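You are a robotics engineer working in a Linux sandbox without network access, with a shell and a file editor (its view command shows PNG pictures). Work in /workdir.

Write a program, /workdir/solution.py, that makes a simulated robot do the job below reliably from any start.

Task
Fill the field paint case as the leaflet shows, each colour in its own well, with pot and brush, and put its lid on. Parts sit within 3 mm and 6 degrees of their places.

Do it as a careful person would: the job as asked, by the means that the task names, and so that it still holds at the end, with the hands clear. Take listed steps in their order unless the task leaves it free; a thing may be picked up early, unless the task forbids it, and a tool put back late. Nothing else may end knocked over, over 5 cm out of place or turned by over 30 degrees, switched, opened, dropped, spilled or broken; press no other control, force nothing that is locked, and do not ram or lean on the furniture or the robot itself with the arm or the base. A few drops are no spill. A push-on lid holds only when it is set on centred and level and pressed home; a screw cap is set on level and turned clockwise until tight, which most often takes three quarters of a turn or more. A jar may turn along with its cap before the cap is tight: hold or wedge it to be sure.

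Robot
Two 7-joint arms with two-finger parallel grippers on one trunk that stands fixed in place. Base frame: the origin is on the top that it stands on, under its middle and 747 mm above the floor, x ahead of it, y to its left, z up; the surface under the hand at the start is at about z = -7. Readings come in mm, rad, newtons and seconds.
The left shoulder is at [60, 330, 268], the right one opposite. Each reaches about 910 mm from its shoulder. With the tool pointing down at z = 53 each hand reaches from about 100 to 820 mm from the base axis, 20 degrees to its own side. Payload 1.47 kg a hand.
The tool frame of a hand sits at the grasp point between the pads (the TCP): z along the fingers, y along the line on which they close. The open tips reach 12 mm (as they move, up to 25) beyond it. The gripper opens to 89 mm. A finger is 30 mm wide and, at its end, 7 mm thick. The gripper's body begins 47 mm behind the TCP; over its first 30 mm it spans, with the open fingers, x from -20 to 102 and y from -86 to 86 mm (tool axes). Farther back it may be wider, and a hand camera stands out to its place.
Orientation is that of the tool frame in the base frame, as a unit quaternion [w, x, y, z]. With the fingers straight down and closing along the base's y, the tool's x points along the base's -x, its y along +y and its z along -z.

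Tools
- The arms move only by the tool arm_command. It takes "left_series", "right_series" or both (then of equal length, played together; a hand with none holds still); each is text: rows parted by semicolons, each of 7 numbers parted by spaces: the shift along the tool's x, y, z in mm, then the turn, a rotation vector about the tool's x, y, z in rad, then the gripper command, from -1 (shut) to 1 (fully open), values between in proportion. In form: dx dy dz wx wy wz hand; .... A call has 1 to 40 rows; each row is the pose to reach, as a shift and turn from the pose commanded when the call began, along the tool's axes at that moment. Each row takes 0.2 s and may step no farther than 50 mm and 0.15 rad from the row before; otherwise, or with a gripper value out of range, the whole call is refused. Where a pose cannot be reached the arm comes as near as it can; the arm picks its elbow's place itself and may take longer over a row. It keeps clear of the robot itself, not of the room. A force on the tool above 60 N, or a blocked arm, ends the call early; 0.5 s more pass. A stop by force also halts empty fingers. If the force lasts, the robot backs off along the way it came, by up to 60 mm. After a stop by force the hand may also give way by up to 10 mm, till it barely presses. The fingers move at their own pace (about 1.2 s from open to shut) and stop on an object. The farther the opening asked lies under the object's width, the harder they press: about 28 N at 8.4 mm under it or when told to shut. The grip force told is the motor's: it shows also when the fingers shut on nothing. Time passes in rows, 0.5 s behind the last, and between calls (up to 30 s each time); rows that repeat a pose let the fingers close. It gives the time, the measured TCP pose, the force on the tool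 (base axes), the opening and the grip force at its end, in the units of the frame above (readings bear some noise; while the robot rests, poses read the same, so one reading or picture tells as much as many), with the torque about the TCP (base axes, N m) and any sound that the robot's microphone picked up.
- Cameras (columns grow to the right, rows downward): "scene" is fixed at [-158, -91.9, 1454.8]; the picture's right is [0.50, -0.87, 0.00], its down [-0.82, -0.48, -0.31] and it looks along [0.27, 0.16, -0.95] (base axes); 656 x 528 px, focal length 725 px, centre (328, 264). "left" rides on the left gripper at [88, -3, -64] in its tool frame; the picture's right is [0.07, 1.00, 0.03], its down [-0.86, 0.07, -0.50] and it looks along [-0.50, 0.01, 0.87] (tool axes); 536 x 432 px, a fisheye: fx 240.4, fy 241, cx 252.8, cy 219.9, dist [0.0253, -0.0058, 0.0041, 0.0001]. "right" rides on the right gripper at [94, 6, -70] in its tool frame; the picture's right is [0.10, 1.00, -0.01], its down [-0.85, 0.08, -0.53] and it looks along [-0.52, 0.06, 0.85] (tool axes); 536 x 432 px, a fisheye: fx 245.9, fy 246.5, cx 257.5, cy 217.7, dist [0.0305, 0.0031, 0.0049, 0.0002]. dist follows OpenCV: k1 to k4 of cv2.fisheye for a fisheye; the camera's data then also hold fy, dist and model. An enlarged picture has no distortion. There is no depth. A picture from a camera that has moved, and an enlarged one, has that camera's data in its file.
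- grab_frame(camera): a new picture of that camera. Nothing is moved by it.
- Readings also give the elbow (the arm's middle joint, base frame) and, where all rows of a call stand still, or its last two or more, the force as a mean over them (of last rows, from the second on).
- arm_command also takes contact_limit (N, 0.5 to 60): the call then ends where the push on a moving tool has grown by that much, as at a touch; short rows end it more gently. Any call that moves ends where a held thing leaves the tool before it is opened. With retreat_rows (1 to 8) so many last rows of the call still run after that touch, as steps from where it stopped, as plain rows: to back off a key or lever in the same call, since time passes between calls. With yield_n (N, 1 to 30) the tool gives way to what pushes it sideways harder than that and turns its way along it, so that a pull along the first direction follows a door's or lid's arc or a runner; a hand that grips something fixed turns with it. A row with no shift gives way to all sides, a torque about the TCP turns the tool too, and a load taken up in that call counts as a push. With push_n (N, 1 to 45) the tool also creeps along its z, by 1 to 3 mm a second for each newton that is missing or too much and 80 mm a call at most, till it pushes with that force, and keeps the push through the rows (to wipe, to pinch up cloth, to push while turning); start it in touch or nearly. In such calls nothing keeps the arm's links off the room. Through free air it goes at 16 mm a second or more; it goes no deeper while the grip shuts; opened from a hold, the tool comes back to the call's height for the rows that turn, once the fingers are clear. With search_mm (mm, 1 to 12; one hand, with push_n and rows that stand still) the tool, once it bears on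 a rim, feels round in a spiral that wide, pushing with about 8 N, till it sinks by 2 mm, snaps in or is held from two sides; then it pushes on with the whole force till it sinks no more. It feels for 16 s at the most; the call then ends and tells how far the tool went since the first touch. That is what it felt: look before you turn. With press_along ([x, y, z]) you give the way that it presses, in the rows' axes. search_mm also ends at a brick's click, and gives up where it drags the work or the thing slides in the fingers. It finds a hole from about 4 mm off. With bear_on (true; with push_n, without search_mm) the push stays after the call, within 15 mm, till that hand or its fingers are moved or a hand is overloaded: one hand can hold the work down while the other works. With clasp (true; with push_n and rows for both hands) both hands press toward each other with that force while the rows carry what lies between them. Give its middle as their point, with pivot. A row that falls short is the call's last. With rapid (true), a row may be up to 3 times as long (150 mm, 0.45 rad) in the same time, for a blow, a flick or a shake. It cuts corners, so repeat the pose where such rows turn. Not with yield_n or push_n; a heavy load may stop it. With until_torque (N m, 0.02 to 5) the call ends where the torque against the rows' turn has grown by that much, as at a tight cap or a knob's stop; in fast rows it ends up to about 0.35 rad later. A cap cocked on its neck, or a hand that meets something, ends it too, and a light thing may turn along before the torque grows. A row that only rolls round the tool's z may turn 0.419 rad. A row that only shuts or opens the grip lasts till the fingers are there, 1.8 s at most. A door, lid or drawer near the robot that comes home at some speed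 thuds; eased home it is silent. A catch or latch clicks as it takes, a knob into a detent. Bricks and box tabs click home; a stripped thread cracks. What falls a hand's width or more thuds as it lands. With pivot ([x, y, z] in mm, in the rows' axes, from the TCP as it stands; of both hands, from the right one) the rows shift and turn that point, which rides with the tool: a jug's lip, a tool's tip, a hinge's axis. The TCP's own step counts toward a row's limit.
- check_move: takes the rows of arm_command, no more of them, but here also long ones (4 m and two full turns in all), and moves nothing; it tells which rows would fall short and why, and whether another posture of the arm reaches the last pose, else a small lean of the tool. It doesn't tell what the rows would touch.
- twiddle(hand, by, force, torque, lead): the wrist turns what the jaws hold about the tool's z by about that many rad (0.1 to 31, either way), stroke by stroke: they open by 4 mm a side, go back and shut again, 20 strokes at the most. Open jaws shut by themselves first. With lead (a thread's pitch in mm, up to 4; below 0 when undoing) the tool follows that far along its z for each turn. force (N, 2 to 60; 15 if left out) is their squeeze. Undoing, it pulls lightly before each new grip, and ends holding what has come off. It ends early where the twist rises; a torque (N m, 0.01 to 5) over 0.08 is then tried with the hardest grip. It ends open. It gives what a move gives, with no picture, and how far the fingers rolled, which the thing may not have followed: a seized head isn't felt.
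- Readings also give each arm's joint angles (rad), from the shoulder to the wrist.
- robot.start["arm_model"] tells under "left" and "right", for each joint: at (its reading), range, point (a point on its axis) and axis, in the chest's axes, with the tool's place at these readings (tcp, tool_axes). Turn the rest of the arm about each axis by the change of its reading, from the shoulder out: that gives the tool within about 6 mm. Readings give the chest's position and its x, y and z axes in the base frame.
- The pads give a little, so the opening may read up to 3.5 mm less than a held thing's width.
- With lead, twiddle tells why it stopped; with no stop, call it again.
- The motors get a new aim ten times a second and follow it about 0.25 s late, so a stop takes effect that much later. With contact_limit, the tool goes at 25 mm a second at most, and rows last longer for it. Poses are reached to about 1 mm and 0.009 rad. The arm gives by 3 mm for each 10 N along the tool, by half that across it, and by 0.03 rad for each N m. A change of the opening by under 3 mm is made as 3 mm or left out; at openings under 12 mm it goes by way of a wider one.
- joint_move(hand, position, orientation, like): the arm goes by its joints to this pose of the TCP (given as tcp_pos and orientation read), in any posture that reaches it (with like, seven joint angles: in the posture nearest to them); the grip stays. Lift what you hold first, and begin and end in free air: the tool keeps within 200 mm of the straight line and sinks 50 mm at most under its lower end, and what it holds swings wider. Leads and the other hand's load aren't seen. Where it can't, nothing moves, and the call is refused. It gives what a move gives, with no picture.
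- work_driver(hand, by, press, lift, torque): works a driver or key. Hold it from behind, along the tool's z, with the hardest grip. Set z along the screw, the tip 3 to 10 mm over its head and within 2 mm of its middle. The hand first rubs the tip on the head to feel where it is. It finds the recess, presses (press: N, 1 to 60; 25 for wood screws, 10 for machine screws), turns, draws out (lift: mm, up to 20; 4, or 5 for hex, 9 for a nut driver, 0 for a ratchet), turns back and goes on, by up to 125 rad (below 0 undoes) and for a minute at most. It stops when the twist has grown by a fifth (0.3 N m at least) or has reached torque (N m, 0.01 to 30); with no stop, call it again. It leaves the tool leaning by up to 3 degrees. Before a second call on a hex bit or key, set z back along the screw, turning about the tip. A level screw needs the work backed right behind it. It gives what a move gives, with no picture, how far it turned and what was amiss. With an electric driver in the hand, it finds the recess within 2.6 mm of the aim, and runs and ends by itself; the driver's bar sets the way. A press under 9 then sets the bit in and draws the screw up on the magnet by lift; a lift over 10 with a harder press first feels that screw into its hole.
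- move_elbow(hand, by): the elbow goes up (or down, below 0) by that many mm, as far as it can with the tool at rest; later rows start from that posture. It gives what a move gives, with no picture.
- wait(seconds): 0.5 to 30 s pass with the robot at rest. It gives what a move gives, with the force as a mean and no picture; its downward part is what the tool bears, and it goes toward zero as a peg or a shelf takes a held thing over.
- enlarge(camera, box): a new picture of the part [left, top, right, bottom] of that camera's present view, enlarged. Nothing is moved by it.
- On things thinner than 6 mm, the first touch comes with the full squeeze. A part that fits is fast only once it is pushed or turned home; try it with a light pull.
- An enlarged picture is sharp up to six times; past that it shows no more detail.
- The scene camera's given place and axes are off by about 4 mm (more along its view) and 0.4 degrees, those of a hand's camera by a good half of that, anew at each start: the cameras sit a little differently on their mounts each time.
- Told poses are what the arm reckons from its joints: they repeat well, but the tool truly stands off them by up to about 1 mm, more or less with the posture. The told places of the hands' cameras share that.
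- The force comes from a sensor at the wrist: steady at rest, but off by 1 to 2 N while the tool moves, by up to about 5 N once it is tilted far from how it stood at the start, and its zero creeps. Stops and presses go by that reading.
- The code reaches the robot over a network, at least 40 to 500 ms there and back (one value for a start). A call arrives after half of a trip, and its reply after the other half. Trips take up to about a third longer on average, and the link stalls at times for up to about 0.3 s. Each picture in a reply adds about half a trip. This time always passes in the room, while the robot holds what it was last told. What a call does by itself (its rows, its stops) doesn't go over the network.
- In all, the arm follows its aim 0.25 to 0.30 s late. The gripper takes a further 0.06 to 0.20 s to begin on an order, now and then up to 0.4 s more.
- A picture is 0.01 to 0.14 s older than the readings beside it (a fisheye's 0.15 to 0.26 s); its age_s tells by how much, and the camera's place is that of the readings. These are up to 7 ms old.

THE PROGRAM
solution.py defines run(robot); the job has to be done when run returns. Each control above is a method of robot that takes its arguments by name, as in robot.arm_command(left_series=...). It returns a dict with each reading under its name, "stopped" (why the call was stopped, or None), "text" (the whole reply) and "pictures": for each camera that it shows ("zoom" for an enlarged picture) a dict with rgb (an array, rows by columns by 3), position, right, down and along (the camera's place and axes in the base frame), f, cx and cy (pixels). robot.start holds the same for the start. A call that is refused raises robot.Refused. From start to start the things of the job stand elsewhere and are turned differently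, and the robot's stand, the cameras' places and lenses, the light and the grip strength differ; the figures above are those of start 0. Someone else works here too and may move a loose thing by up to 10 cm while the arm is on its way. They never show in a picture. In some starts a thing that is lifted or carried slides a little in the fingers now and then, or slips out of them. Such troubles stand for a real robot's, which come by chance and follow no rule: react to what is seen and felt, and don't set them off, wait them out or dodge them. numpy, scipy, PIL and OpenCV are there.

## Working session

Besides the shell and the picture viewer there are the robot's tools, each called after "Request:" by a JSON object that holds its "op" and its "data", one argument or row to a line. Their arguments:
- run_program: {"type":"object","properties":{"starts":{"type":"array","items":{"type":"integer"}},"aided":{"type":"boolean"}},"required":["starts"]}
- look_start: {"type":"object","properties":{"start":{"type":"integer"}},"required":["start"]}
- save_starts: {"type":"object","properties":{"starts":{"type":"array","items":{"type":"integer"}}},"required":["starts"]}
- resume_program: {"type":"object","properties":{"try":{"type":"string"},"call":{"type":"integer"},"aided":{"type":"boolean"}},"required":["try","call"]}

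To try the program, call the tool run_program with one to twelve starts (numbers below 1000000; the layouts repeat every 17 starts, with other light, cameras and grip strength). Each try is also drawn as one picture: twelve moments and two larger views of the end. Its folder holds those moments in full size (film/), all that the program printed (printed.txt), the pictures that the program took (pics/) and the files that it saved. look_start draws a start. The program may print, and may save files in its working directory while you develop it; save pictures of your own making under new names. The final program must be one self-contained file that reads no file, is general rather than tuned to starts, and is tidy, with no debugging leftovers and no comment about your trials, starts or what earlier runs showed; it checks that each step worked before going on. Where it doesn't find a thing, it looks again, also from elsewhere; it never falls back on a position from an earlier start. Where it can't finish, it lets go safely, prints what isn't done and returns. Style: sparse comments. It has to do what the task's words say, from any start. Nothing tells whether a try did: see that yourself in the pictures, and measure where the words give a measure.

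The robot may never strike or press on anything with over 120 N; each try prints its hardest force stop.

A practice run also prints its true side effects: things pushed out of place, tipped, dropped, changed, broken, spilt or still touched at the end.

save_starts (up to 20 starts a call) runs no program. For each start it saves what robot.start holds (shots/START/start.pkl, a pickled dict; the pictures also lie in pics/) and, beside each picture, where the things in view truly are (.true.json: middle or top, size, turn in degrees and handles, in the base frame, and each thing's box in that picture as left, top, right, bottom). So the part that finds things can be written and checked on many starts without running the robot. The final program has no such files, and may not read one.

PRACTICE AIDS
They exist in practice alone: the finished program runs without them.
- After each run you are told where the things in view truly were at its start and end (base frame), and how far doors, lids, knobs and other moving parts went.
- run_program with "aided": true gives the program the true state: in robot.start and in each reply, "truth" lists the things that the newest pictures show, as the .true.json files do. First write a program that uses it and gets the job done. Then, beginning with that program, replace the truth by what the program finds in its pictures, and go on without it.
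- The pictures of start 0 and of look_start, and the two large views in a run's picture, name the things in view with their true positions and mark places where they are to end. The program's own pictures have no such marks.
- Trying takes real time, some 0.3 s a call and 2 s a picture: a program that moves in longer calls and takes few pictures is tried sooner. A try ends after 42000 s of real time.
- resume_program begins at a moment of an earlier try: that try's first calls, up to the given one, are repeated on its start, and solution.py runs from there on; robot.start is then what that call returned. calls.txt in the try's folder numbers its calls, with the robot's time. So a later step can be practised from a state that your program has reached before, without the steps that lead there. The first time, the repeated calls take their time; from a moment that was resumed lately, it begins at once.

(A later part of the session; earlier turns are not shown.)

```bash
cd /workdir; cat src/a_core.py src/b_view.py
```

```text
"""Fill the field paint case as its leaflet shows and put the lid on.

Lengths are in mm. Shapes are nominal; their common scale is measured on the case.
"""
import itertools
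from functools import cached_property

import cv2
import numpy as np
from scipy.optimize import least_squares, linear_sum_assignment
from scipy.spatial.transform import Rotation

X, Y, Z = np.eye(3)
FINGERS_DOWN = np.diag([-1.0, 1.0, -1.0])
FULL_GAP = 88.8


class Trouble(Exception):
    """A step did not work."""


# ---------------------------------------------------------------- geometry

def turn(vector):
    return cv2.Rodrigues(np.asarray(vector, float))[0]


def about(axis, degrees):
    return turn(axis * np.radians(degrees))


def turn_vector(matrix):
    return Rotation.from_matrix(matrix).as_rotvec()


def norm(vectors):
    return np.linalg.norm(vectors, axis=-1)


def unit(vectors):
    return vectors / np.maximum(norm(vectors), 1e-9)[..., None]


def wrap(degrees):
    return (degrees + 180) % 360 - 180


def bearing(vector):
    return np.degrees(np.arctan2(vector[1], vector[0]))


def grid(*values):
    return np.array(list(itertools.product(*values)), float)


def corners(low, high):
    return grid(*zip(low, high))


class Pose:
    def __init__(self, p=(0, 0, 0), R=np.eye(3)):
        self.p, self.R = np.array(p, float), R

    def __call__(self, points):
        return np.asarray(points, float) @ self.R.T + self.p

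    def __matmul__(self, other):
        return Pose(self(other.p), self.R @ other.R)

    def __add__(self, shift):
        return Pose(self.p + shift, self.R)

    @property
    def inv(self):
        return Pose(-self.p @ self.R, self.R.T)

    @property
    def yaw(self):
        return bearing(self.R[:, 1]) - 90

    @property
    def tilt(self):
        return np.degrees(np.arccos(np.clip(self.R[2, 2], -1, 1)))

    def levelled(self):
        return Pose(self.p, about(Z, self.yaw))

    def spun(self, degrees):
        return Pose(self.p, self.R @ about(Z, degrees))

    def backed(self, length):
        return self + -length * self.R[:, 2]

    def at_height(self, z):
        return Pose([*self.p[:2], z], self.R)

    def apart(self, other):
        """Distance in mm and angle in degrees."""
        return norm(other.p - self.p), np.degrees(norm(turn_vector(self.R.T @ other.R)))

    def near(self, other, mm, degrees):
        length, angle = self.apart(other)
        return length <= mm and angle <= degrees

    def toward(self, other, part):
        return Pose(self.p + part * (other.p - self.p), self.R @ turn(part * turn_vector(self.R.T @ other.R)))


def steps(start, goals, mm=40.0, degrees=8.0):
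    path = []
    for goal in goals:
        length, angle = start.apart(goal)
        count = max(1, int(np.ceil(max(length / mm, angle / degrees))))
        path += [start.toward(goal, (k + 1) / count) for k in range(count)]
        start = goal
    return path


def tip_reach(gap):
    """How far the finger tips stand beyond the TCP; they swing on 55 mm links."""
    return np.sqrt(55.0 ** 2 - (35.5 - (FULL_GAP - gap) / 2) ** 2) - 30.0


def finger_boxes(gap):
    tip, half = tip_reach(gap), gap / 2
    boxes = []
    for side in (-1, 1):
        for width, thick, back, front in ((15, 7, 18, 0), (15, 11, 38, 18), (16, 20, 52, 38), (17, 34, 75, 52)):
            inner, outer = sorted((side * half, side * (half + thick)))
            boxes.append(([-width, inner, tip - back], [width, outer, tip - front]))
    return boxes


HAND_BOXES = [([-21, -55, -80], [21, 55, -47]), ([-38, -58, -150], [38, 58, -80])]
CAMERA_BOXES = [([74, -24, -104], [122, 24, -56]), ([30, -10, -135], [80, 10, -80])]
WRIST_BOXES = [([-42, -42, -290], [42, 42, -150])]


# ---------------------------------------------------------------- pictures and outlines

class View:
    """An enlarged (pinhole) picture with the camera's and the tool's pose."""

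    def __init__(self, picture, camera, tool):
        self.rgb = cv2.GaussianBlur(np.asarray(picture["rgb"], np.float32), (0, 0), 0.7)
        self.camera, self.tool, self.f = camera, tool, picture["f"]
        self.centre = np.array([picture["cx"], picture["cy"]]) - 0.5
        self.hidden = np.zeros(self.rgb.shape[:2], np.uint8)

    @cached_property
    def white(self):
        return self.rgb.min(2)

    @cached_property
    def blue(self):
        return self.rgb[..., 2] - 0.92 * self.rgb[..., 0]

    @cached_property
    def red(self):
        return self.rgb[..., 0] - 1.3 * self.rgb[..., 1]

    @cached_property
    def warm(self):
        return 200 * (self.rgb[..., 0] - self.rgb[..., 2]) / (self.rgb[..., 0] + self.rgb[..., 2] + 20)

    def project(self, points, camera=None):
        local = (camera or self.camera).inv(points)
        return local[..., :2] / np.maximum(local[..., 2:], 1.0) * self.f + self.centre

    def rays(self, pixels):
        flat = (np.asarray(pixels, float) - self.centre) / self.f
        return np.concatenate([flat, np.ones_like(flat[..., :1])], -1) @ self.camera.R.T

    def on_level(self, pixels, z):
        rays = self.rays(pixels)
        return self.camera.p + rays * (z - self.camera.p[2]) / np.minimum(rays[..., 2:], -0.05)

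    def density(self, points):
        """Pixels per mm at these points."""
        return self.f / np.maximum(self.camera.inv(points)[..., 2], 20.0)

    def hide(self, points, margin=2.0):
        hull = cv2.convexHull(np.clip(self.project(points), -4000, 4000).astype(np.int32))
        cv2.fillConvexPoly(self.hidden, hull, 1)
        cv2.polylines(self.hidden, [hull], True, 1, max(1, int(2 * margin * self.density(points.mean(0)))))

    def shows(self, pixels):
        at = np.round(pixels).astype(int)
        inside = np.clip(at, 0, np.array(self.hidden.shape[::-1]) - 1)
        return (at == inside).all(-1) & (self.hidden[inside[..., 1], inside[..., 0]] == 0)

    def colours(self, points):
        pixels = self.project(points)
        return sample(self.rgb, pixels[None])[0][self.shows(pixels)]


def sample(image, pixels):
    pixels = pixels.astype(np.float32)
    return cv2.remap(image, pixels[..., 0], pixels[..., 1], cv2.INTER_LINEAR, borderMode=cv2.BORDER_REPLICATE)


def rectangle(size, centre=(0, 0), step=3.0, trim=1.5):
    """Points along a level rectangle, each with its outward normal."""
    half = np.array([*size, 0]) / 2
    for out in (X, Y, -X, -Y):
        along = np.cross(Z, out)
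        length = abs(half @ along) - trim
        for t in np.linspace(-length, length, max(2, int(2 * length / step) + 1)):
            yield np.array([*centre, 0]) + out * half + t * along, out


def circle(radius, centre=(0, 0), count=36):
    for k in range(count):
        out = about(Z, 360 * k / count) @ X
        yield np.array([*centre, 0]) + radius * out, out


FREE = (30, 30, 30, 40, 40, 40)
LEVEL = (30, 30, 30, 0.01, 0.01, 40)
RESTING = (30, 30, 0.01, 0.01, 0.01, 40)


class Outline:
    """The edges of a thing, as steps in one feature of the picture."""

    def __init__(self, feature, scale, contrast=5.0):
        self.feature, self.scale, self.contrast, self.rows = feature, scale, contrast, []

    def add(self, point, along, rise, *faces):
        """The feature grows toward rise; each face (normal, least cosine) has to look at the camera."""
        faces = [*faces, (Z, -2), (Z, -2)][:2]
        self.rows.append(np.hstack([point * self.scale, along, rise, *faces[0], *faces[1]]))

    def level_edge(self, point, out, z, rise, *faces):
        self.add(point + z * Z, np.cross(Z, out), rise, *faces)

    def wall(self, ring, facing, rise, z_seen, z_unseen):
        """An upright wall bounds the feature at one height if it is seen, else at another."""
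        for point, out in ring:
            self.level_edge(point, out, z_seen, rise * out, (facing * out, 0))
            self.level_edge(point, out, z_unseen, rise * out, (-facing * out, 0))

    @cached_property
    def table(self):
        return np.array(self.rows)

    def visible(self, eye):
        rows = self.table
        look = unit(eye - rows[:, :3])
        rows = rows[((look * rows[:, 9:12]).sum(1) > rows[:, 12]) & ((look * rows[:, 13:16]).sum(1) > rows[:, 16])]
        return rows[:, :3], rows[:, 3:6], rows[:, 6:9]

    def match(self, view, pose, reach):
        """Model points, the edge pixels found for them, the edges' normals, and how many were sought."""
        points, along, rise = self.visible(pose.inv(view.camera.p))
        pixels = view.project(pose(points))
        shown = view.shows(pixels)
        points, along, rise, pixels = points[shown], along[shown], rise[shown], pixels[shown]
        if not len(points):
            return points, pixels, pixels, 0
        normals = unit(view.project(pose(points + 0.1 * along)) - pixels)[:, ::-1] * [-1, 1]
        normals *= np.sign(((view.project(pose(points + 0.1 * rise)) - pixels) * normals).sum(1))[:, None]
        span = np.clip(reach * view.density(pose(points)), 1.6, 60)[:, None]
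        offsets = np.arange(-np.ceil(span.max()) - 2, np.ceil(span.max()) + 2.1, 0.5)
        lines = pixels[:, None] + offsets[:, None] * normals[:, None]
        beside = 1.5 * normals[:, None, ::-1] * [-1, 1]
        values = sum(sample(getattr(view, self.feature), lines + k * beside) for k in (-1, 0, 1)) / 3
        slope = values[:, 4:] - values[:, :-4]
        before, here, after, offsets = slope[:, :-2], slope[:, 1:-1], slope[:, 2:], offsets[3:-3]
        peak = (here >= before) & (here > after) & (here > self.contrast) & (abs(offsets) <= span)
        worth = here * (peak & view.shows(lines[:, 3:-3])) * (1 - 0.5 * (offsets / span) ** 2)
        best = np.arange(len(points)), worth.argmax(1)
        bend = np.minimum(before[best] - 2 * here[best] + after[best], -1e-6)
        shift = offsets[best[1]] + 0.25 * (before[best] - after[best]) / bend
        found = worth[best] > 0
        return points[found], (pixels + shift[:, None] * normals)[found], normals[found], len(points)

    def fit(self, views, guess, reaches, give=FREE, fewest=20):
        """The pose that lays the edges on the pictures, and the share of them that is borne out.

        give tells how freely the pose may leave the guess: mm along, degrees about the base axes.
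        """
        pose = guess
        stiffness = np.diag(1 / np.r_[give[:3], np.radians(give[3:])] ** 2)
        for reach in reaches:
            matches = [(view, *self.match(view, pose, reach)) for view in views]
            if sum(len(match[1]) for match in matches) < fewest:
                return guess, 0.0
            for _ in range(4):
                misses, slopes, pixel = map(np.concatenate, zip(*(edge_misses(pose, *m[:4]) for m in matches)))
                weights = 1 / (1 + (misses / np.maximum(reach / 4, 0.4 * pixel)) ** 2)
                drift = np.r_[pose.p - guess.p, cv2.Rodrigues(pose.R @ guess.R.T)[0].ravel()]
                change = -np.linalg.solve((slopes.T * weights) @ slopes + stiffness,
                                          slopes.T @ (weights * misses) + stiffness @ drift)
                pose = Pose(pose.p + change[:3], turn(change[3:]) @ pose.R)
        close = (abs(misses) < 0.4 * reaches[-1] + 0.5 * pixel).sum()
        return pose, close / sum(match[4] for match in matches) * (close >= fewest)


def edge_misses(pose, view, points, pixels, normals):
    """Misses across the edges in mm, their slopes by shift and turn, and the size of a pixel."""
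    world = pose(points)
    projected = view.project(world)
    pixel = 1 / view.density(world)
    depthward = -((projected - view.centre) * normals).sum(1) / view.f
    push = np.c_[normals, depthward] @ view.camera.R.T
    return ((projected - pixels) * normals).sum(1) * pixel, np.c_[push, np.cross(world - pose.p, push)], pixel
```

```bash
cd /workdir; cat src/c_arm.py src/d_shapes.py
```

```text
# ---------------------------------------------------------------- the arms

def camera_pose(picture):
    axes = np.array([picture["right"], picture["down"], picture["along"]], float).T
    return Pose(picture["position"], Rotation.from_matrix(axes).as_matrix())


class Arm:
    def __init__(self, robot, name):
        self.robot, self.name = robot, name
        model, chest = robot.start["arm_model"][name], np.array(robot.start["chest position"])
        self.rest, self.limits = np.array(model["at"]), np.array(model["range"])
        self.pivots, self.axes = np.array(model["point"]) + chest, unit(np.array(model["axis"]))
        self.shoulder, self.sense = self.pivots[0], np.sign(self.axes[0, 2])
        self.read(robot.start)
        self.rest_pose = self.aim = self.pose
        self.opening = FULL_GAP
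        self.lens = robot.start["pictures"][name]
        self.told_mount = self.mount = self.pose.inv @ camera_pose(self.lens)

    def read(self, reply):
        w, *xyz = reply[self.name + "_orientation"]
        self.pose = Pose(reply[self.name + "_tcp_pos"], Rotation.from_quat([*xyz, w]).as_matrix())
        self.joints = np.array(reply[self.name + "_joint angles"])
        self.force = np.array(reply[self.name + "_force"])
        self.gap = reply[self.name + "_finger_gap"]

    def forward(self, joints):
        """Tool pose, joint pivots and joint axes at these angles."""
        frame, pivots, axes = Pose(), [], []
        for pivot, axis, angle in zip(self.pivots, self.axes, joints - self.rest):
            pivots.append(frame(pivot))
            axes.append(frame.R @ axis)
            R = turn(axis * angle)
            frame = frame @ Pose(pivot - R @ pivot, R)
        return frame @ self.rest_pose, np.array(pivots), np.array(axes)

    def outward(self, point):
        """The tool's yaw that keeps the wrist mid-range, with the camera away from the shoulder."""
        return bearing(point - self.shoulder) + 180

    def solve(self, goal, margin=0.06):
        """Joint angles for this tool pose with the elbow up, or None."""
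        heading = bearing(goal.backed(250).p - self.shoulder)
        roll = wrap(heading + 180 - goal.yaw)
        joints = np.array([self.sense * np.radians(heading), 0, 0, 2.3, 0, 0.85, self.sense * np.radians(roll)])
        moving = [0, 1, 3, 4, 5, 6]
        for _ in range(25):
            pose, pivots, axes = self.forward(joints)
            miss = np.r_[(goal.p - pose.p) / 300, turn_vector(goal.R @ pose.R.T)]
            if norm(miss) < 1e-3:
                joints[6] = np.radians(wrap(np.degrees(joints[6])))
                inside = (joints > self.limits[:, 0] + margin) & (joints < self.limits[:, 1] - margin)
                return joints if inside.all() and abs(joints[6]) < 2.85 and joints[3] > 0.5 else None
            slopes = np.c_[np.cross(axes, pose.p - pivots) / 300, axes][moving].T
            change = np.linalg.solve(slopes.T @ slopes + 1e-3 * np.eye(6), slopes.T @ miss)
            joints[moving] += change / max(1.0, abs(change).max() / 0.5)
        return None

    def series(self, path):
        grip = np.clip(2 * self.opening / FULL_GAP - 1, -1, 1)
        rows = [self.aim.inv @ pose for pose in path]
        text = ";".join(" ".join(f"{v:.5f}" for v in (*row.p, *turn_vector(row.R), grip)) for row in rows)
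        return {self.name + "_series": text}

    def play(self, path, **options):
        """Run these rows; gives why they were stopped, or None."""
        while path:
            count = 1
            while count < min(len(path), 40) and self.aim.apart(path[count])[1] < 160:
                count += 1
            rows, path = path[:count], path[count:]
            reply = self.robot.arm_command(**self.series(rows), **options)
            self.read(reply)
            stopped = reply["stopped"]
            if stopped and "row's line" in stopped:
                line = [self.aim] + steps(self.aim, rows, 0.2, 1.0)
                self.aim = min(line, key=lambda pose: norm(pose.p - self.pose.p))
            elif stopped or "push_n" in options or not self.pose.near(rows[-1], 4 + 0.4 * norm(self.force), 3):
                self.aim = self.pose
                stopped = stopped or (None if "push_n" in options else "fell short")
            else:
                self.aim = rows[-1]
            if stopped:
                return stopped
        return None

    def move(self, *goals, mm=40.0, degrees=8.0, rest=0, **options):
        return self.play(steps(self.aim, goals, mm, degrees) + [goals[-1]] * rest, **options)

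    def grip(self, opening):
        self.opening = float(np.clip(opening, 0, FULL_GAP))
        return self.play([self.aim])

    def can_follow(self, path):
        """Whether the arm gets along these poses, clear of the robot itself."""
        path = path[::-1][::int(np.ceil(len(path) / 40))][::-1]
        try:
            return "fall short" not in self.robot.check_move(**self.series(path))["text"]
        except self.robot.Refused:
            return False

    def swing(self, goal):
        """Go by the joints, through free air; tells whether the arm got there."""
        joints = self.solve(goal)
        if joints is None:
            return False
        x, y, z, w = Rotation.from_matrix(goal.R).as_quat().tolist()
        try:
            self.read(self.robot.joint_move(hand=self.name, position=goal.p.tolist(),
                                            orientation=[w, x, y, z], like=joints.tolist()))
        except self.robot.Refused:
            return False
        arrived = self.pose.near(goal, 4, 2)
        self.aim = goal if arrived else self.pose
        return arrived

    def viewpoint(self, target, distance, yaw, pitch=0.0, slant=22.0):
        """The tool pose whose camera has the target at this distance, slant degrees off the tool's axis."""
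        R = about(Z, yaw) @ FINGERS_DOWN @ about(Y, pitch)
        return Pose(target - R @ (self.mount.p + distance * about(Y, -slant) @ Z), R)

    def fisheye(self, flat):
        radius = np.maximum(norm(flat), 1e-9)[:, None]
        angle = np.arctan(radius)
        bent = angle * (1 + sum(k * angle ** (2 * n + 2) for n, k in enumerate(self.lens["dist"])))
        return flat * bent / radius * [self.lens["f"], self.lens["fy"]] + [self.lens["cx"], self.lens["cy"]]

    def look(self, points, mask_fingers=True):
        """An enlarged picture that takes in these points, as far as the camera sees them."""
        local = (self.pose @ self.mount).inv(points)
        flat = np.clip(local[:, :2] / np.maximum(local[:, 2:], 1.0), [-1.3, -1.1], [1.3, 0.9])
        middle = (flat.min(0) + flat.max(0)) / 2
        half = np.maximum(np.ptp(flat, axis=0) / 2, 0.2)
        return self.picture(middle - half, middle + half, mask_fingers)

    def picture(self, low, high, mask_fingers=True):
        a, b, c, d = self.fisheye(corners(low, high))
        rows, columns = self.lens["rgb"].shape[:2]
        box = max(a[0], b[0], 0), max(a[1], c[1], 0), min(c[0], d[0], columns), min(b[1], d[1], rows)
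        picture = self.robot.enlarge(camera=self.name, box=[int(round(v)) for v in box])["pictures"]["zoom"]
        tool = camera_pose(picture) @ self.told_mount.inv
        view = View(picture, tool @ self.mount, tool)
        if mask_fingers:
            for box in finger_boxes(self.gap) + HAND_BOXES[:1]:
                view.hide(tool(corners(*box)), 3.0)
        return view


# ---------------------------------------------------------------- the shapes

# Case frame: origin on the white insert, x toward the pot's well, y toward the first row.
CASE_OUTER, CASE_INNER = (246.0, 155.2), (236.8, 146.0)
CASE_TOP, CASE_FOOT, WELL_DEPTH = 17.6, 8.7, 3.4
WELL_SIZE = (21.05, 32.2)
WELLS = [(-97.58 + 26.52 * k, y) for y in (40.81, -9.28) for k in range(6)]
SLOT, SLOT_SIZE = (-31.56, -50.0), (125.2, 11.66)
POT_WELL = (84.24, 15.25)
BOARD_SIZE, BOARD_THICK = (757.0, 312.5), 10.5
# Pans, pot and brush have their origin in the middle; the brush's x runs to its tip.
PAN_SIZE, CAKE_SIZE = (20.8, 32.05, 11.85), (18.75, 29.95)
BAND_LOW, BAND_HIGH, PAN_RIM = -1.45, 4.0, 5.2
POT_RADIUS, POT_BORE, POT_HEIGHT = 18.9, 16.0, 20.0
BRUSH_SIZE, FERRULE = (123.0, 11.3, 11.3), 20.8
# Lid frame: origin on top of the frame, under the knob.
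LID_THICK, LID_FOOT = 4.3, 10.0
WINDOW_SIZE, WINDOW_X = (92.95, 127.15), 62.48
KNOB_SIZE = (15.1, 41.35, 19.0)
PLAN_SCALE = 0.44


def case_outline(scale, filled=()):
    """Filled holds the seats (their places) whose edges are covered."""
    outline = Outline("blue", scale)
    holes = {well: rectangle(WELL_SIZE, well, 4) for well in WELLS}
    holes[SLOT], holes[POT_WELL] = rectangle(SLOT_SIZE, SLOT, 4), circle(POT_RADIUS, POT_WELL)
    for place, ring in holes.items():
        if place not in filled:
            outline.wall(ring, -1, -1, -WELL_DEPTH, 0)
    outline.wall(rectangle(CASE_INNER, step=5, trim=12), -1, 1, 0, CASE_TOP)
    for point, out in rectangle(CASE_OUTER, step=5, trim=5):
        outline.level_edge(point, out, CASE_TOP, -out, (-out, 0))
        outline.level_edge(point, out, 1 - CASE_FOOT, -out, (out, 0))
    return outline


def lid_outline(scale):
    outline = Outline("blue", scale)
    outline.wall(rectangle(CASE_OUTER, step=5, trim=5), 1, -1, -LID_THICK, 0)
    for side in (-1, 1):
        outline.wall(rectangle(WINDOW_SIZE, (side * WINDOW_X, 0), 5, 3), -1, 1, -0.5, 0)
    return outline


def board_outline(scale):
    outline = Outline("warm", scale, 3.0)
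    for point, out in rectangle(BOARD_SIZE, step=8, trim=5):
        outline.level_edge(point, out, 0, out)
    return outline


def pan_outline(scale):
    outline = Outline("white", scale, 4.0)
    half = np.array(PAN_SIZE) / 2
    bottom = 0.3 - half[2]
    for point, out in rectangle(CAKE_SIZE, step=2):
        outline.level_edge(point, out, PAN_RIM, out, (Z, 0.2), (out, -0.3))
        outline.level_edge(point, out, PAN_RIM + 0.35, out, (Z + 0.75 * out, 0), (-out, 0.3))
    for point, out in rectangle(PAN_SIZE[:2], step=2):
        outline.level_edge(point - 0.05 * out, out, PAN_RIM, -out, (Z + 0.75 * out, 0), (-out, 0))
        outline.level_edge(point, out, PAN_RIM, -Z, (-Z, 0), (out, 0.4))
        outline.level_edge(point + 0.2 * out, out, BAND_HIGH, Z - out, (Z, 0.5), (out, 0))
        outline.level_edge(point + 0.2 * out, out, BAND_HIGH, Z, (-Z, -0.5), (out, 0.4))
        outline.level_edge(point + 0.2 * out, out, BAND_LOW, -Z, (out, 0.3))
        outline.level_edge(point, out, bottom, Z, (Z, 0), (out, 0.6))
        outline.level_edge(point, out, bottom, -out, (-Z, 0.2), (-out, 0))
    for out, side in itertools.product((X, Y, -X, -Y), (-1, 1)):
        end = side * np.cross(Z, out)
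        for z in np.linspace(bottom + 0.8, BAND_LOW - 0.8, 3):
            outline.add((out + end) * half + z * Z, Z, -end, (out, 0.6), (-end, 0))
    return outline


def pot_outline(scale):
    outline = Outline("white", scale, 4.0)
    for radius, rise in ((POT_RADIUS, -1), (POT_BORE, 1)):
        for point, out in circle(radius, count=48):
            outline.level_edge(point, out, POT_HEIGHT / 2 - 0.3, rise * out)
    return outline


def brush_outline(scale):
    """The red handle: its silhouette, its end and its border with the ferrule."""
    outline = Outline("red", scale, 6.0)
    end, radius = BRUSH_SIZE[0] / 2, BRUSH_SIZE[1] / 2
    for angle in range(0, 360, 10):
        out = about(X, angle) @ Z
        for x in np.arange(8 - end, FERRULE - 2, 3):
            outline.add(x * X + radius * out, X, -out, (out, -0.087), (-out, -0.087))
        outline.add(FERRULE * X + radius * out, np.cross(X, out), -X, (out, 0.55))
        outline.add(-end * X + 0.62 * radius * out, np.cross(X, out), X, (out, 0.55), (X, 0))
        outline.add(-end * X + 0.62 * radius * out, np.cross(X, out), X, (-out, 0.55), (-X, 0))
    return outline
```

```bash
cd /workdir; cat src/e_find.py dev/exp3.py dev/tail.py dev/mont.py
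```

```text
# ---------------------------------------------------------------- finding things

def plan_slopes(views, outline, z, low, high, cell):
    """Directions of the feature's slopes on a map of the level z, from all these views."""
    xs, ys = np.meshgrid(np.arange(low[0], high[0], cell), np.arange(low[1], high[1], cell))
    places = np.dstack([xs, ys, np.full_like(xs, z)])
    total, count = np.zeros((*xs.shape, 2), np.float32), np.zeros(xs.shape, np.float32)
    for view in views:
        pixels = view.project(places)
        shown = cv2.erode(view.shows(pixels).astype(np.uint8), np.ones((5, 5)))
        if not shown.any():
            continue
        blur = 0.6 * cell * np.median(view.density(places[shown > 0]))
        level = sample(cv2.GaussianBlur(getattr(view, outline.feature), (0, 0), blur), pixels)
        slopes = np.dstack([cv2.Sobel(level, -1, 1, 0), cv2.Sobel(level, -1, 0, 1)]) / 4
        total += slopes / np.hypot(norm(slopes), outline.contrast)[..., None] * shown[..., None]
        count += shown
    return total / np.maximum(count, 1)[..., None]


def likely_places(views, outline, z, low, high, cell, yaws, count=4):
    """Level poses within these bounds at which the outline agrees best with the pictures."""
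    points, _, rise = outline.visible(1e4 * Z)
    half = int(norm(points[:, :2]).max() / cell) + 2
    slopes = plan_slopes(views, outline, z + np.median(points[:, 2]),
                         np.subtract(low[:2], half * cell), np.add(high[:2], (half + 1) * cell), cell)
    best, best_yaw = -np.inf, 0.0
    for yaw in yaws:
        R = about(Z, yaw)
        at = np.round(points @ R.T / cell).astype(int) + half
        stamp = np.zeros((2 * half + 1, 2 * half + 1, 2), np.float32)
        np.add.at(stamp, (at[:, 1], at[:, 0]), (rise @ R.T)[:, :2])
        score = cv2.matchTemplate(slopes, stamp, cv2.TM_CCORR)
        best, best_yaw = np.maximum(best, score), np.where(score > best, yaw, best_yaw)
    for _ in range(count):
        row, column = np.unravel_index(best.argmax(), best.shape)
        yield Pose([low[0] + column * cell, low[1] + row * cell, z], about(Z, best_yaw[row, column]))
        cv2.circle(best, (int(column), int(row)), int(14 / cell), -1e6, -1)


def best_of(fits):
    return max(fits, key=lambda fit: fit[1], default=(None, 0.0))


def four_corners(contour):
    hull = cv2.convexHull(contour).astype(np.float32)
    if len(hull) < 4:
        return None
    quad = cv2.approxPolyN(hull, 4).reshape(-1, 2)
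    return quad if cv2.contourArea(contour) > 0.72 * cv2.contourArea(quad) else None


def even_patches(view, z):
    """Corners of the evenly coloured patches that could be a face of a pan."""
    density = view.density(view.on_level(np.array(view.hidden.shape[::-1]) / 2, z))
    blur = max(0.3, 0.25 * density)
    tone = np.log(cv2.GaussianBlur(view.rgb, (0, 0), blur) + 50)
    slope = np.hypot(cv2.Sobel(tone, -1, 1, 0), cv2.Sobel(tone, -1, 0, 1)).max(2) * np.hypot(1, blur) / 8
    for limit in (0.045, 0.02):
        count, labels, boxes, middles = cv2.connectedComponentsWithStats(np.uint8(slope < limit), connectivity=4)
        areas = boxes[:, 4] / view.density(view.on_level(middles, z)) ** 2
        for label in np.flatnonzero((areas > 25) & (areas < 1200) & (np.arange(count) > 0)):
            patch = cv2.dilate(np.uint8(labels == label), np.ones((3, 3)), iterations=int(1.5 + blur))
            quad = four_corners(cv2.findContours(patch, cv2.RETR_EXTERNAL, cv2.CHAIN_APPROX_SIMPLE)[0][0])
            if quad is not None and view.shows(quad).all():
                yield quad


def pan_guesses(view, quad, z, scale):
    """Poses of a pan that would show such a patch at about this height."""
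    flat = view.on_level(quad, z)
    sides = sorted([flat[1] - flat[0] + flat[2] - flat[3], flat[2] - flat[1] + flat[3] - flat[0]], key=norm)
    short, long = norm(np.array(sides)) / 2 / scale
    if not 13 < long < 48:
        return
    half = np.array(PAN_SIZE) * scale / 2
    face = Pose(flat.mean(0), about(Z, bearing(sides[1]) - 90))
    if 14 < short < 24 and 25 < long < 36:
        yield face + -half[2] * Z
        yield face @ Pose(-half[2] * Z, about(Y, 180))
    if short < 9:
        lying = Pose(-half[0] * Z, about(Y, 90)) if long > 25 else Pose(-half[1] * Z, about(Y, 90) @ about(Z, 90))
        for spin in (0, 180):
            yield face.spun(spin) @ lying @ Pose(-(BAND_LOW + BAND_HIGH) / 2 * Z)
    if 6 < short < 34:
        cake = np.array([[1, 1, 0], [1, -1, 0], [-1, -1, 0], [-1, 1, 0]]) * [*CAKE_SIZE, 0] * scale / 2
        clockwise = quad if cv2.contourArea(quad, True) > 0 else quad[::-1]
        for first in (0, 1):
            image = (np.roll(clockwise, first, 0) - view.centre) / view.f
            for spin in cv2.solvePnPGeneric(cake, image, np.eye(3), None, flags=cv2.SOLVEPNP_IPPE)[1]:
                guess = Pose(face.p, view.camera.R @ turn(spin))
                misfit = norm(view.project(guess(cake)) - np.roll(clockwise, first, 0)).max()
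                if misfit < 3 * view.density(face.p):
                    yield guess.backed(PAN_RIM * scale)


def pan_colour(view, pose, scale):
    """The paint's colour as a share of the pan's own white, or None where too little shows."""
    look = unit(pose.inv(view.camera.p))
    if look[2] > 0.45:
        paint = grid(np.linspace(-7, 7, 5), np.linspace(-12, 12, 7), [PAN_RIM + 0.5])
        rim = rectangle(np.add(CAKE_SIZE, 1.15), step=2)
        white = [point + PAN_RIM * Z for point, out in rim if out @ look > -0.45]
    else:
        side = [point for point, out in rectangle(PAN_SIZE[:2], step=2, trim=3) if out @ look > 0.3]
        paint, white = [p + 1.3 * Z for p in side], [p - 3.2 * Z for p in side]
    if not len(white):
        return None
    paint, white = (view.colours(pose(np.multiply(points, scale))) for points in (paint, white))
    if min(len(paint), len(white)) < 5:
        return None
    return np.median(paint, 0) / np.maximum(np.median(white, 0), 1)


def colour_gaps(first, second):
    """Squared differences between two lists of colours; hue counts for more than lightness."""
    def spread(colours):
        colours = np.array(colours)
        mean = colours.mean(1, keepdims=True)
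        return np.c_[(colours - mean) / (mean + 0.35), 1.3 * mean]
    return ((spread(first)[:, None] - spread(second)) ** 2).sum(2)


def read_plan(view):
    """The leaflet's picture from above: the wells' colours, the brush's way round and the picture's pose."""
    frame = np.uint8(view.blue > 0.16 * view.rgb[..., 2] + np.median(view.blue[view.white > np.median(view.white)]) / 4)
    outer = np.float32([[-1, 1], [1, 1], [1, -1], [-1, -1]] * np.array(CASE_OUTER) / 2)
    found = []
    for contour in cv2.findContours(cv2.morphologyEx(frame, cv2.MORPH_CLOSE, np.ones((3, 3))),
                                    cv2.RETR_LIST, cv2.CHAIN_APPROX_SIMPLE)[0]:
        quad = four_corners(contour) if cv2.contourArea(contour) > 6000 else None
        if quad is None or not view.shows(quad).all():
            continue
        for first in range(4):
            image = np.roll(quad if cv2.contourArea(quad, True) > 0 else quad[::-1], first, 0)
            mapping = cv2.getPerspectiveTransform(outer, image)

            def printed(xs, ys):
                places = grid(xs, ys).reshape(len(xs), len(ys), 2)
                return sample(view.rgb, cv2.perspectiveTransform(places, mapping))

            def tint(xs, ys):
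                return printed(xs, ys) / np.maximum(printed(xs, [-36, -34, -32]).mean(1, keepdims=True), 1)

            columns = [np.array([c for c in x + np.linspace(-6, 6, 9) if abs(c) > 10]) for x, _ in WELLS]
            swatches = [tint(xs, y + np.linspace(-11, 11, 9)) for xs, (_, y) in zip(columns, WELLS)]
            colours = [np.median(swatch, (0, 1)) for swatch in swatches]
            unevenness = np.mean([swatch.std(1).mean() for swatch in swatches])
            distinct = (colour_gaps(colours, colours) + np.eye(12)).min() > 0.01
            if distinct and unevenness < 0.03:
                ends = [tint(SLOT[0] + side * np.linspace(30, 52, 6), [SLOT[1]]).mean((0, 1)) for side in (-1, 1)]
                tip_to_pot = ends[0][0] / ends[0][1] > ends[1][0] / ends[1][1]
                _, spin, shift = cv2.solvePnP(np.c_[outer, np.zeros(4)] * PLAN_SCALE, (image - view.centre) / view.f,
                                              np.eye(3), None, flags=cv2.SOLVEPNP_IPPE)
                found.append(((colours, tip_to_pot, view.camera @ Pose(shift.ravel(), turn(spin))),
                              cv2.contourArea(quad)))
    return best_of(found)[0]


def calibrate(views, poses, mount, scale=None):
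    """The camera's true mount, the case's pose and (if not given) its scale, from several views of it."""
    outline, first = case_outline(1.0), poses[0]
    matches = [outline.match(view, pose, 1.0)[:3] for view, pose in zip(views, poses)]

    def unpack(v):
        case = Pose(first.p + v[6:9], about(Z, first.yaw + v[9]))
        return mount @ Pose(v[:3], turn(v[3:6] / 100)), case, scale or 1 + v[10] / 100

    def misses(v):
        new_mount, case, size = unpack(v)
        rows = [((view.project(case(size * points), view.tool @ new_mount) - pixels) * normals).sum(1)
                / view.density(first.p) for view, (points, pixels, normals) in zip(views, matches)]
        return np.concatenate(rows + [0.03 * v])

    result = least_squares(misses, np.zeros(11), loss="soft_l1", f_scale=0.2)
    return *unpack(result.x), np.percentile(abs(result.fun), 88)


def run(robot):
    arms = {n: Arm(robot, n) for n in ('right', 'left')}
    out = {'views': []}
    def keep(tag, arm, v):
        out['views'].append(dict(tag=tag, arm=arm.name, rgb=np.uint8(v.raw), f=v.f, cx=v.centre[0] + .5, cy=v.centre[1] + .5, cam=(v.camera.p, v.camera.R), tool=(v.tool.p, v.tool.R), hidden=np.packbits(v.hidden)))
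        return v
    init = View.__init__
    def init2(self, picture, *a): init(self, picture, *a); self.raw = picture['rgb']
    View.__init__ = init2
    def station(arm, heading, radius, z): return arm.shoulder * [1, 1, 0] + about(Z, arm.sense * heading) @ X * radius + z * Z
    def park(arm, c):
        p = station(arm, arm.sense * bearing(c - arm.shoulder) - 95, 300, 230)
        print('park', arm.name, arm.swing(Pose(p, about(Z, arm.outward(p)) @ FINGERS_DOWN)))
    park(arms['left'], np.array([300, 0, 0]))
    arm = arms['right']; t = station(arm, 55, 370, 14)
    print(arm.swing(arm.viewpoint(t, 450, arm.outward(t), 15, 15)))
    v = keep('over', arm, arm.picture((-.8, -1.1), (.8, .3)))
    O = case_outline(1.0)
    fits = [O.fit([v], g, (8, 4, 2, 1), LEVEL) for g in likely_places([v], O, 14, (100, -500), (600, 600), 2.5, range(0, 360, 4))]
    print([(f[0].p, round(f[0].yaw), round(f[1], 2)) for f in fits])
    case = best_of(fits)[0]; box = corners([-130, -84, 0], [130, 84, 18]); s = None; plan = None
    for name, other in (('right', 'left'), ('left', 'right')):
        arm = arms[name]; park(arms[other], case.p)
        views, poses = [], []
        for dist, yaw, pitches in ((190, -75, (0, -15, 15, -30)), (280, 0, (0, -10, -20)), (190, 0, (-28, 28)), (190, 0, (8, 0, -8, -16)), (190, 75, (0, -15, 15, -30))):
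            if not any(arm.swing(arm.viewpoint(case.p, dist, arm.outward(case.p) + yaw, pitch)) for pitch in pitches): print('no view'); continue
            arm.play([arm.aim]); v = keep('calib', arm, arm.look(case(box)))
            p, q = O.fit([v], case, (8, 4, 2, 1)); print(p.p, '%.2f' % q); views.append(v); poses.append(p)
        old = arm.mount
        arm.mount, case, s, miss = calibrate(views, poses, arm.mount, s); print('calib', arm.mount.p - old.p, case.p, case.yaw, s * 246, miss)
        if plan is None:
            t = case([170, 272, 27])
            for dy in (0, 20, -20):
                if arm.swing(arm.viewpoint(t, 260, case.yaw + 90 + dy, -20)):
                    v = keep('leaf', arm, arm.picture((-.5, -.6), (.5, .35))); plan = read_plan(v); print('plan', plan and (plan[1], (case.inv @ plan[2]).p, plan[2].tilt)); break
        for heading, radius in ((65, 190), (45, 450), (5, 450), (0, 190), (-35, 450), (-65, 190), (-75, 450)):
            t = station(arm, heading, radius, case.p[2] - 5)
            if abs(case.inv(t)[0] - 30) > 560: continue
            if not any(arm.swing(arm.viewpoint(t, 350, arm.outward(t), pitch, 15)) for pitch in (12, 0, -8, -16)): print('no station', heading, radius); continue
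            v = keep('survey', arm, arm.picture((-.56, -.85), (.56, .27)))
            for n, th in list(robot.truth.items()):
                if ('pan' in n or 'pot' in n or 'brush' in n) and n not in [k['tag'] for k in out['views']]:
                    pts = np.array(th['centre']) + corners([-1, -1, -.2], [1, 1, .2]) * (65 if 'brush' in n else 20)
                    if v.shows(v.project(pts)).all(): keep(n, arm, arm.look(pts))
    out.update(truth=robot.truth, case=(case.p, case.R), scale=s)
    import pickle; pickle.dump(out, open('views.pkl', 'wb'))


# ---- dev recorder
import pickle as _pk, time as _tm
np.set_printoptions(precision=2, suppress=True, linewidth=170)
class Rec:
    def __init__(s, robot):
        s._r = robot; s.start = robot.start; s.Refused = robot.Refused; s.log = []; s.truth = {}; s.t = 0; s._t(robot.start)
    def _t(s, r):
        for t in r.get('truth') or []: s.truth[t['name']] = t
        s.t = r.get('t', s.t)
    def __getattr__(s, n):
        f = getattr(s._r, n)
        def g(**k):
            try: r = f(**k)
            except s.Refused as e:
                s.log.append((n, k, str(e))); print('   #%d REFUSED %s: %s' % (len(s.log), n, e)); raise
            s.log.append((n, k, {a: ({c: {x: y for x, y in p.items() if x != 'rgb'} for c, p in b.items()} if a == 'pictures' else b) for a, b in r.items()})); s._t(r)
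            if r.get('stopped') and 'as was asked' not in r['stopped']: print('   #%d t=%.0f STOP %s' % (len(s.log), s.t, r['stopped'][:150]))
            return r
        return g
_run = run
def run(robot):
    global REC
    REC = Rec(robot); t = _tm.time()
    try: _run(REC)
    finally:
        _pk.dump((dict(robot.start), REC.log), open('log.pkl', 'wb')); print('real %.0f s, cpu %.0f s' % (_tm.time() - t, _tm.process_time()))
import cv2,numpy as np,pickle,sys
def mont(ims,cols,path='/tmp/a.png'):
    H=max(i.shape[0] for i in ims); W=max(i.shape[1] for i in ims)
    rows=(len(ims)+cols-1)//cols
    c=np.zeros((H*rows,W*cols,3),np.uint8)
    for k,i in enumerate(ims):
        if i.ndim==2: i=np.dstack([i]*3)
        c[k//cols*H:k//cols*H+i.shape[0],k%cols*W:k%cols*W+i.shape[1]]=np.clip(i,0,255)[:,:,::-1]
    cv2.imwrite(path,c)
if __name__=='__main__':
    o=pickle.load(open(sys.argv[1]+'/z.pkl','rb'))
    mont([o[n]['rgb'] for n in (sys.argv[3:] or o)],int(sys.argv[2]))
```

```bash
cd /workdir; cat runs/010_start1/printed.txt; head -40 runs/010_start1/calls.txt | cut -c1-260; ls runs/010_start1 runs/010_start1/film; cat dump.py; cat dev/exp2.py
```

```text
park left True
True
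[(array([288.53, 297.81,  22.8 ]), -94, np.float64(0.83)), (array([286.63, 271.4 ,  22.75]), -94, np.float64(0.56)), (array([324.58, 358.56,  22.04]), 86, np.float64(0.6)), (array([320.97, 307.02,  20.24]), 86, np.float64(0.39))]
park left True
[286.22 303.27  17.59] 0.90
[287.63 291.68  19.54] 0.47
[288.29 304.63  17.74] 0.96
[288.25 305.1   17.55] 0.96
[285.63 292.47  17.53] 0.45
calib [ 0.7  -1.99 -3.09] [285.94 305.74  16.66] -94.86901776838853 251.3941754813799 0.4264455080358392
plan (np.True_, array([163.77, 266.03,  26.18]), np.float64(60.16101304934891))
   #22 t=32 STOP stopped (right hand): the arm was blocked (forearm on something outside); the commanded pose is now the measured one
   #23 t=34 STOP stopped (right hand): the arm was blocked (forearm on something outside); the commanded pose is now the measured one
park right True
[282.85 305.46  18.35] 0.86
[286.7  302.6   19.73] 0.91
[286.76 302.7   17.89] 0.81
[285.68 302.56  18.62] 0.82
[289.08 304.48  18.41] 0.90
calib [ 2.37 -3.42 -0.58] [286.18 305.82  15.44] -94.10548751092561 251.3941754813799 0.6237776178204648
   #69 REFUSED joint_move: it found no way there; nothing moved
real 82 s, cpu 3 s
1 2.6 s joint_move
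2 6.0 s joint_move
3 6.2 s enlarge
4 9.1 s joint_move
5 11.7 s joint_move
6 12.5 s arm_command
7 12.7 s enlarge
8 15.1 s joint_move
9 16.0 s arm_command
10 16.1 s enlarge
11 18.6 s joint_move
12 19.5 s arm_command
13 19.6 s enlarge
14 21.4 s joint_move
15 22.2 s arm_command
16 22.4 s enlarge
17 24.8 s joint_move
18 25.7 s arm_command
19 25.8 s enlarge
20 28.4 s joint_move
21 28.5 s enlarge
22 32.1 s joint_move
23 34.1 s joint_move
24 36.5 s joint_move
25 36.6 s enlarge
26 36.8 s enlarge
27 37.0 s enlarge
28 38.6 s joint_move
29 38.7 s enlarge
30 38.9 s enlarge
31 39.1 s enlarge
32 41.6 s joint_move
33 41.8 s enlarge
34 44.0 s joint_move
35 46.8 s joint_move
36 47.6 s arm_command
37 47.8 s enlarge
38 50.3 s joint_move
39 51.1 s arm_command
40 51.3 s enlarge
runs/010_start1:
calls.txt
film
film.png
log.pkl
pics
printed.txt
solution.py
views.pkl

runs/010_start1/film:
00_0s.png
01_6s.png
02_12s.png
03_25s.png
04_32s.png
05_39s.png
06_44s.png
07_50s.png
08_56s.png
09_70s.png
10_76s.png
11_78s.png
import json,glob,pickle,sys
for s in map(int,sys.argv[1:]):
    th={}
    for c in ['scene','left','right']:
        for t in json.load(open(f'shots/{s}/pics/000_{c}.true.json'))['things']:
            th.setdefault(t['name'],t)
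    d=pickle.load(open(f'shots/{s}/start.pkl','rb'))
    print('---',s,d['left_tcp_pos'],d['right_tcp_pos'],d['pictures']['scene']['position'],d['pictures']['scene']['f'])
    L=[]
    for n,t in th.items():
        if 'paint pan' in n and 'size' in t:
            L.append('%s(%d %d %d|%d%s)'%(n.replace('large ','').replace(' paint pan',''),*t['centre'],t['yaw'],' TILT%d'%t['tilt'] if t['tilt'] else ''))
            sz=t['size']
        elif 'size' in t: print('  ',n,[int(x) for x in t['centre']],[int(x) for x in t['size']],int(t['yaw']),t['tilt'],[int(x) for x in t['foot_top_z']],{k:v for k,v in t.items() if k not in ('name','centre','size','yaw','tilt','foot_top_z','box')} or '')
        else: print('  ',t)
    print('  ',len(L),sz,' '.join(L))
def calibrate(views, poses, mount, scale):
    outline = case_outline(1.0)
    matches = [outline.match(v, p, 1.0)[:3] for v, p in zip(views, poses)]
    first = poses[0]
    def unpack(x):
        return mount @ Pose(x[:3], turn(x[3:6] / 100)), Pose(first.p + x[6:9], about(Z, first.yaw + x[9])), scale or 1 + x[10] / 100
    def misses(x):
        m, case, s = unpack(x)
        rows = [((v.project(case(s * p), v.tool @ m) - px) * n).sum(1) / v.density(first.p) for v, (p, px, n) in zip(views, matches)]
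        return np.concatenate(rows + [0.03 * x])
    r = least_squares(misses, np.zeros(11), loss='soft_l1', f_scale=0.2)
    print('calib', r.x, np.median(abs(r.fun)))
    return unpack(r.x)
def rel(a, b):
    d = a.inv @ b; return np.r_[d.p, np.degrees(turn_vector(d.R))]
def run(robot):
    arm = Arm(robot, 'right')
    case = Pose([326, -90, 18], about(Z, -79)); box = corners([-128, -82, 0], [128, 82, 18])
    views, poses = [], []
    for dist, yaw, pitch in ((190, -75, 0), (280, 0, 0), (190, 0, -28), (190, 0, 8), (190, 75, 0)):
        assert arm.swing(arm.viewpoint(case.p, dist, arm.outward(case.p) + yaw, pitch))
        arm.play([arm.aim]); v = arm.look(case(box))
        p, q = case_outline(1.0).fit([v], case, (8, 4, 2, 1)); print(rel(case, p), q); views.append(v); poses.append(p)
    arm.mount, case, s = calibrate(views, poses, arm.mount, None)
    down = Pose(R=about(Z, -90) @ FINGERS_DOWN)
    arm.opening = 14
    t = case @ Pose([75, -40, tip_reach(14)]) @ down
    arm.move(t + 60 * Z, t + 8 * Z); print(arm.move(t + -5 * Z, mm=1.5, contact_limit=3)); print('touch', arm.pose.p - t.p, arm.aim.p - t.p, arm.force, arm.gap)
    arm.move(t + 100 * Z)
    PO = pan_outline(s); pbox = corners([-20, -25, -6], [20, 25, 6])
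    pan = Pose([364, -342, 15], about(Z, 222))
    arm.grip(46)
    G = Pose([0, 0, tip_reach(32) - 1.0], FINGERS_DOWN)
    arm.swing((pan @ G) + 90 * Z); arm.move((pan @ G) + 30 * Z, rest=1)
    pan, q = PO.fit([arm.look(pan(pbox))], pan, (3, 1.5, .7, .4)); print('pan', pan.p, pan.yaw, pan.tilt, q)
    pan = pan.levelled()
    arm.move(pan @ G, contact_limit=6); arm.grip(0); print(arm.gap, arm.force)
    arm.move(arm.aim + 100 * Z)
    well = case @ Pose([*np.multiply(WELLS[8], s), s * (PAN_SIZE[2] / 2 - WELL_DEPTH)])
    W = case.inv @ well
    print('yaw', (well @ G).yaw)
    if arm.solve(well @ G) is None or abs(arm.solve(well @ G)[6]) > 1.6: W = W.spun(180)
    arm.swing((case @ W @ G) + 100 * Z)
    held = G.inv
    def hover():
        nonlocal case, held
        arm.move((case @ W @ held.inv) + 14 * Z, rest=1)
        v = arm.look((arm.pose @ held)(pbox), False); p, q = PO.fit([v], v.tool @ held, (2, 1, .5, .4)); held = v.tool.inv @ p
        v = arm.look(case(box)); v.hide(p(corners([-11, -16, -6], [11, 16, 6])))
        c, q2 = case_outline(s).fit([v], case, (4, 2, 1, .6), LEVEL)
        print('   held', rel(G.inv, held), '%.2f' % q, 'case', rel(case, c), '%.2f' % q2); case = c
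        return case @ W
    def state(w): return '%s F %s' % (rel(w, arm.pose @ held), arm.force)
    for dx, dy in ((0, 0), (0.6, 0), (-0.6, 0), (1.2, 0), (-1.2, 0), (0, .6), (0, -.6), (0, 1.2), (0, -1.2)):
        w = hover(); t = w @ Pose([dx, dy, 0]) @ held.inv
        arm.move(t + 4.5 * Z); a = state(w)
        arm.move(t + -0.5 * Z, mm=1.2); print('straight', dx, dy, a, '->', state(w))
        arm.move(arm.aim + 8 * Z)
    for k, (dx, dy, yaw) in enumerate(((0, 0, 0), (0.8, 0.8, 0), (0.8, 0.8, 0), (0.8, -.8, 0), (0.8, -.8, 0), (0, 0, 1), (0, 0, -1), (0, 0, 2))):
        w = hover(); w2 = w @ Pose([dx, dy, 0], about(Z, yaw))
        sg = 1 if k % 2 else -1
        c = np.array([sg * 10.4, sg * 16, -5.9]); out = np.array([sg, sg, 0.])
        def at(e, z, part):
            R = turn(part * np.array([-sg * 2.6 / 32, sg * 2.6 / 20.8, 0]))
            return w2 @ Pose(c + e * out + z * Z - R @ c, R) @ held.inv
        arm.move(at(-1.6, 6, 1))
        arm.move(at(-1.6, 1.4, 1), mm=1.5); a = state(w)
        arm.move(at(1.0, 1.4, 1), mm=.8); b = state(w)
        arm.move(at(1.3, 1.4, 0), degrees=1.5); c2 = state(w)
        arm.move(at(0, -0.5, 0), mm=.8); print('corner', sg, dx, dy, yaw, a[a.index('F'):], b[b.index('F'):], c2, '->', state(w))
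        arm.move(arm.aim + 8 * Z)
    hover()
```

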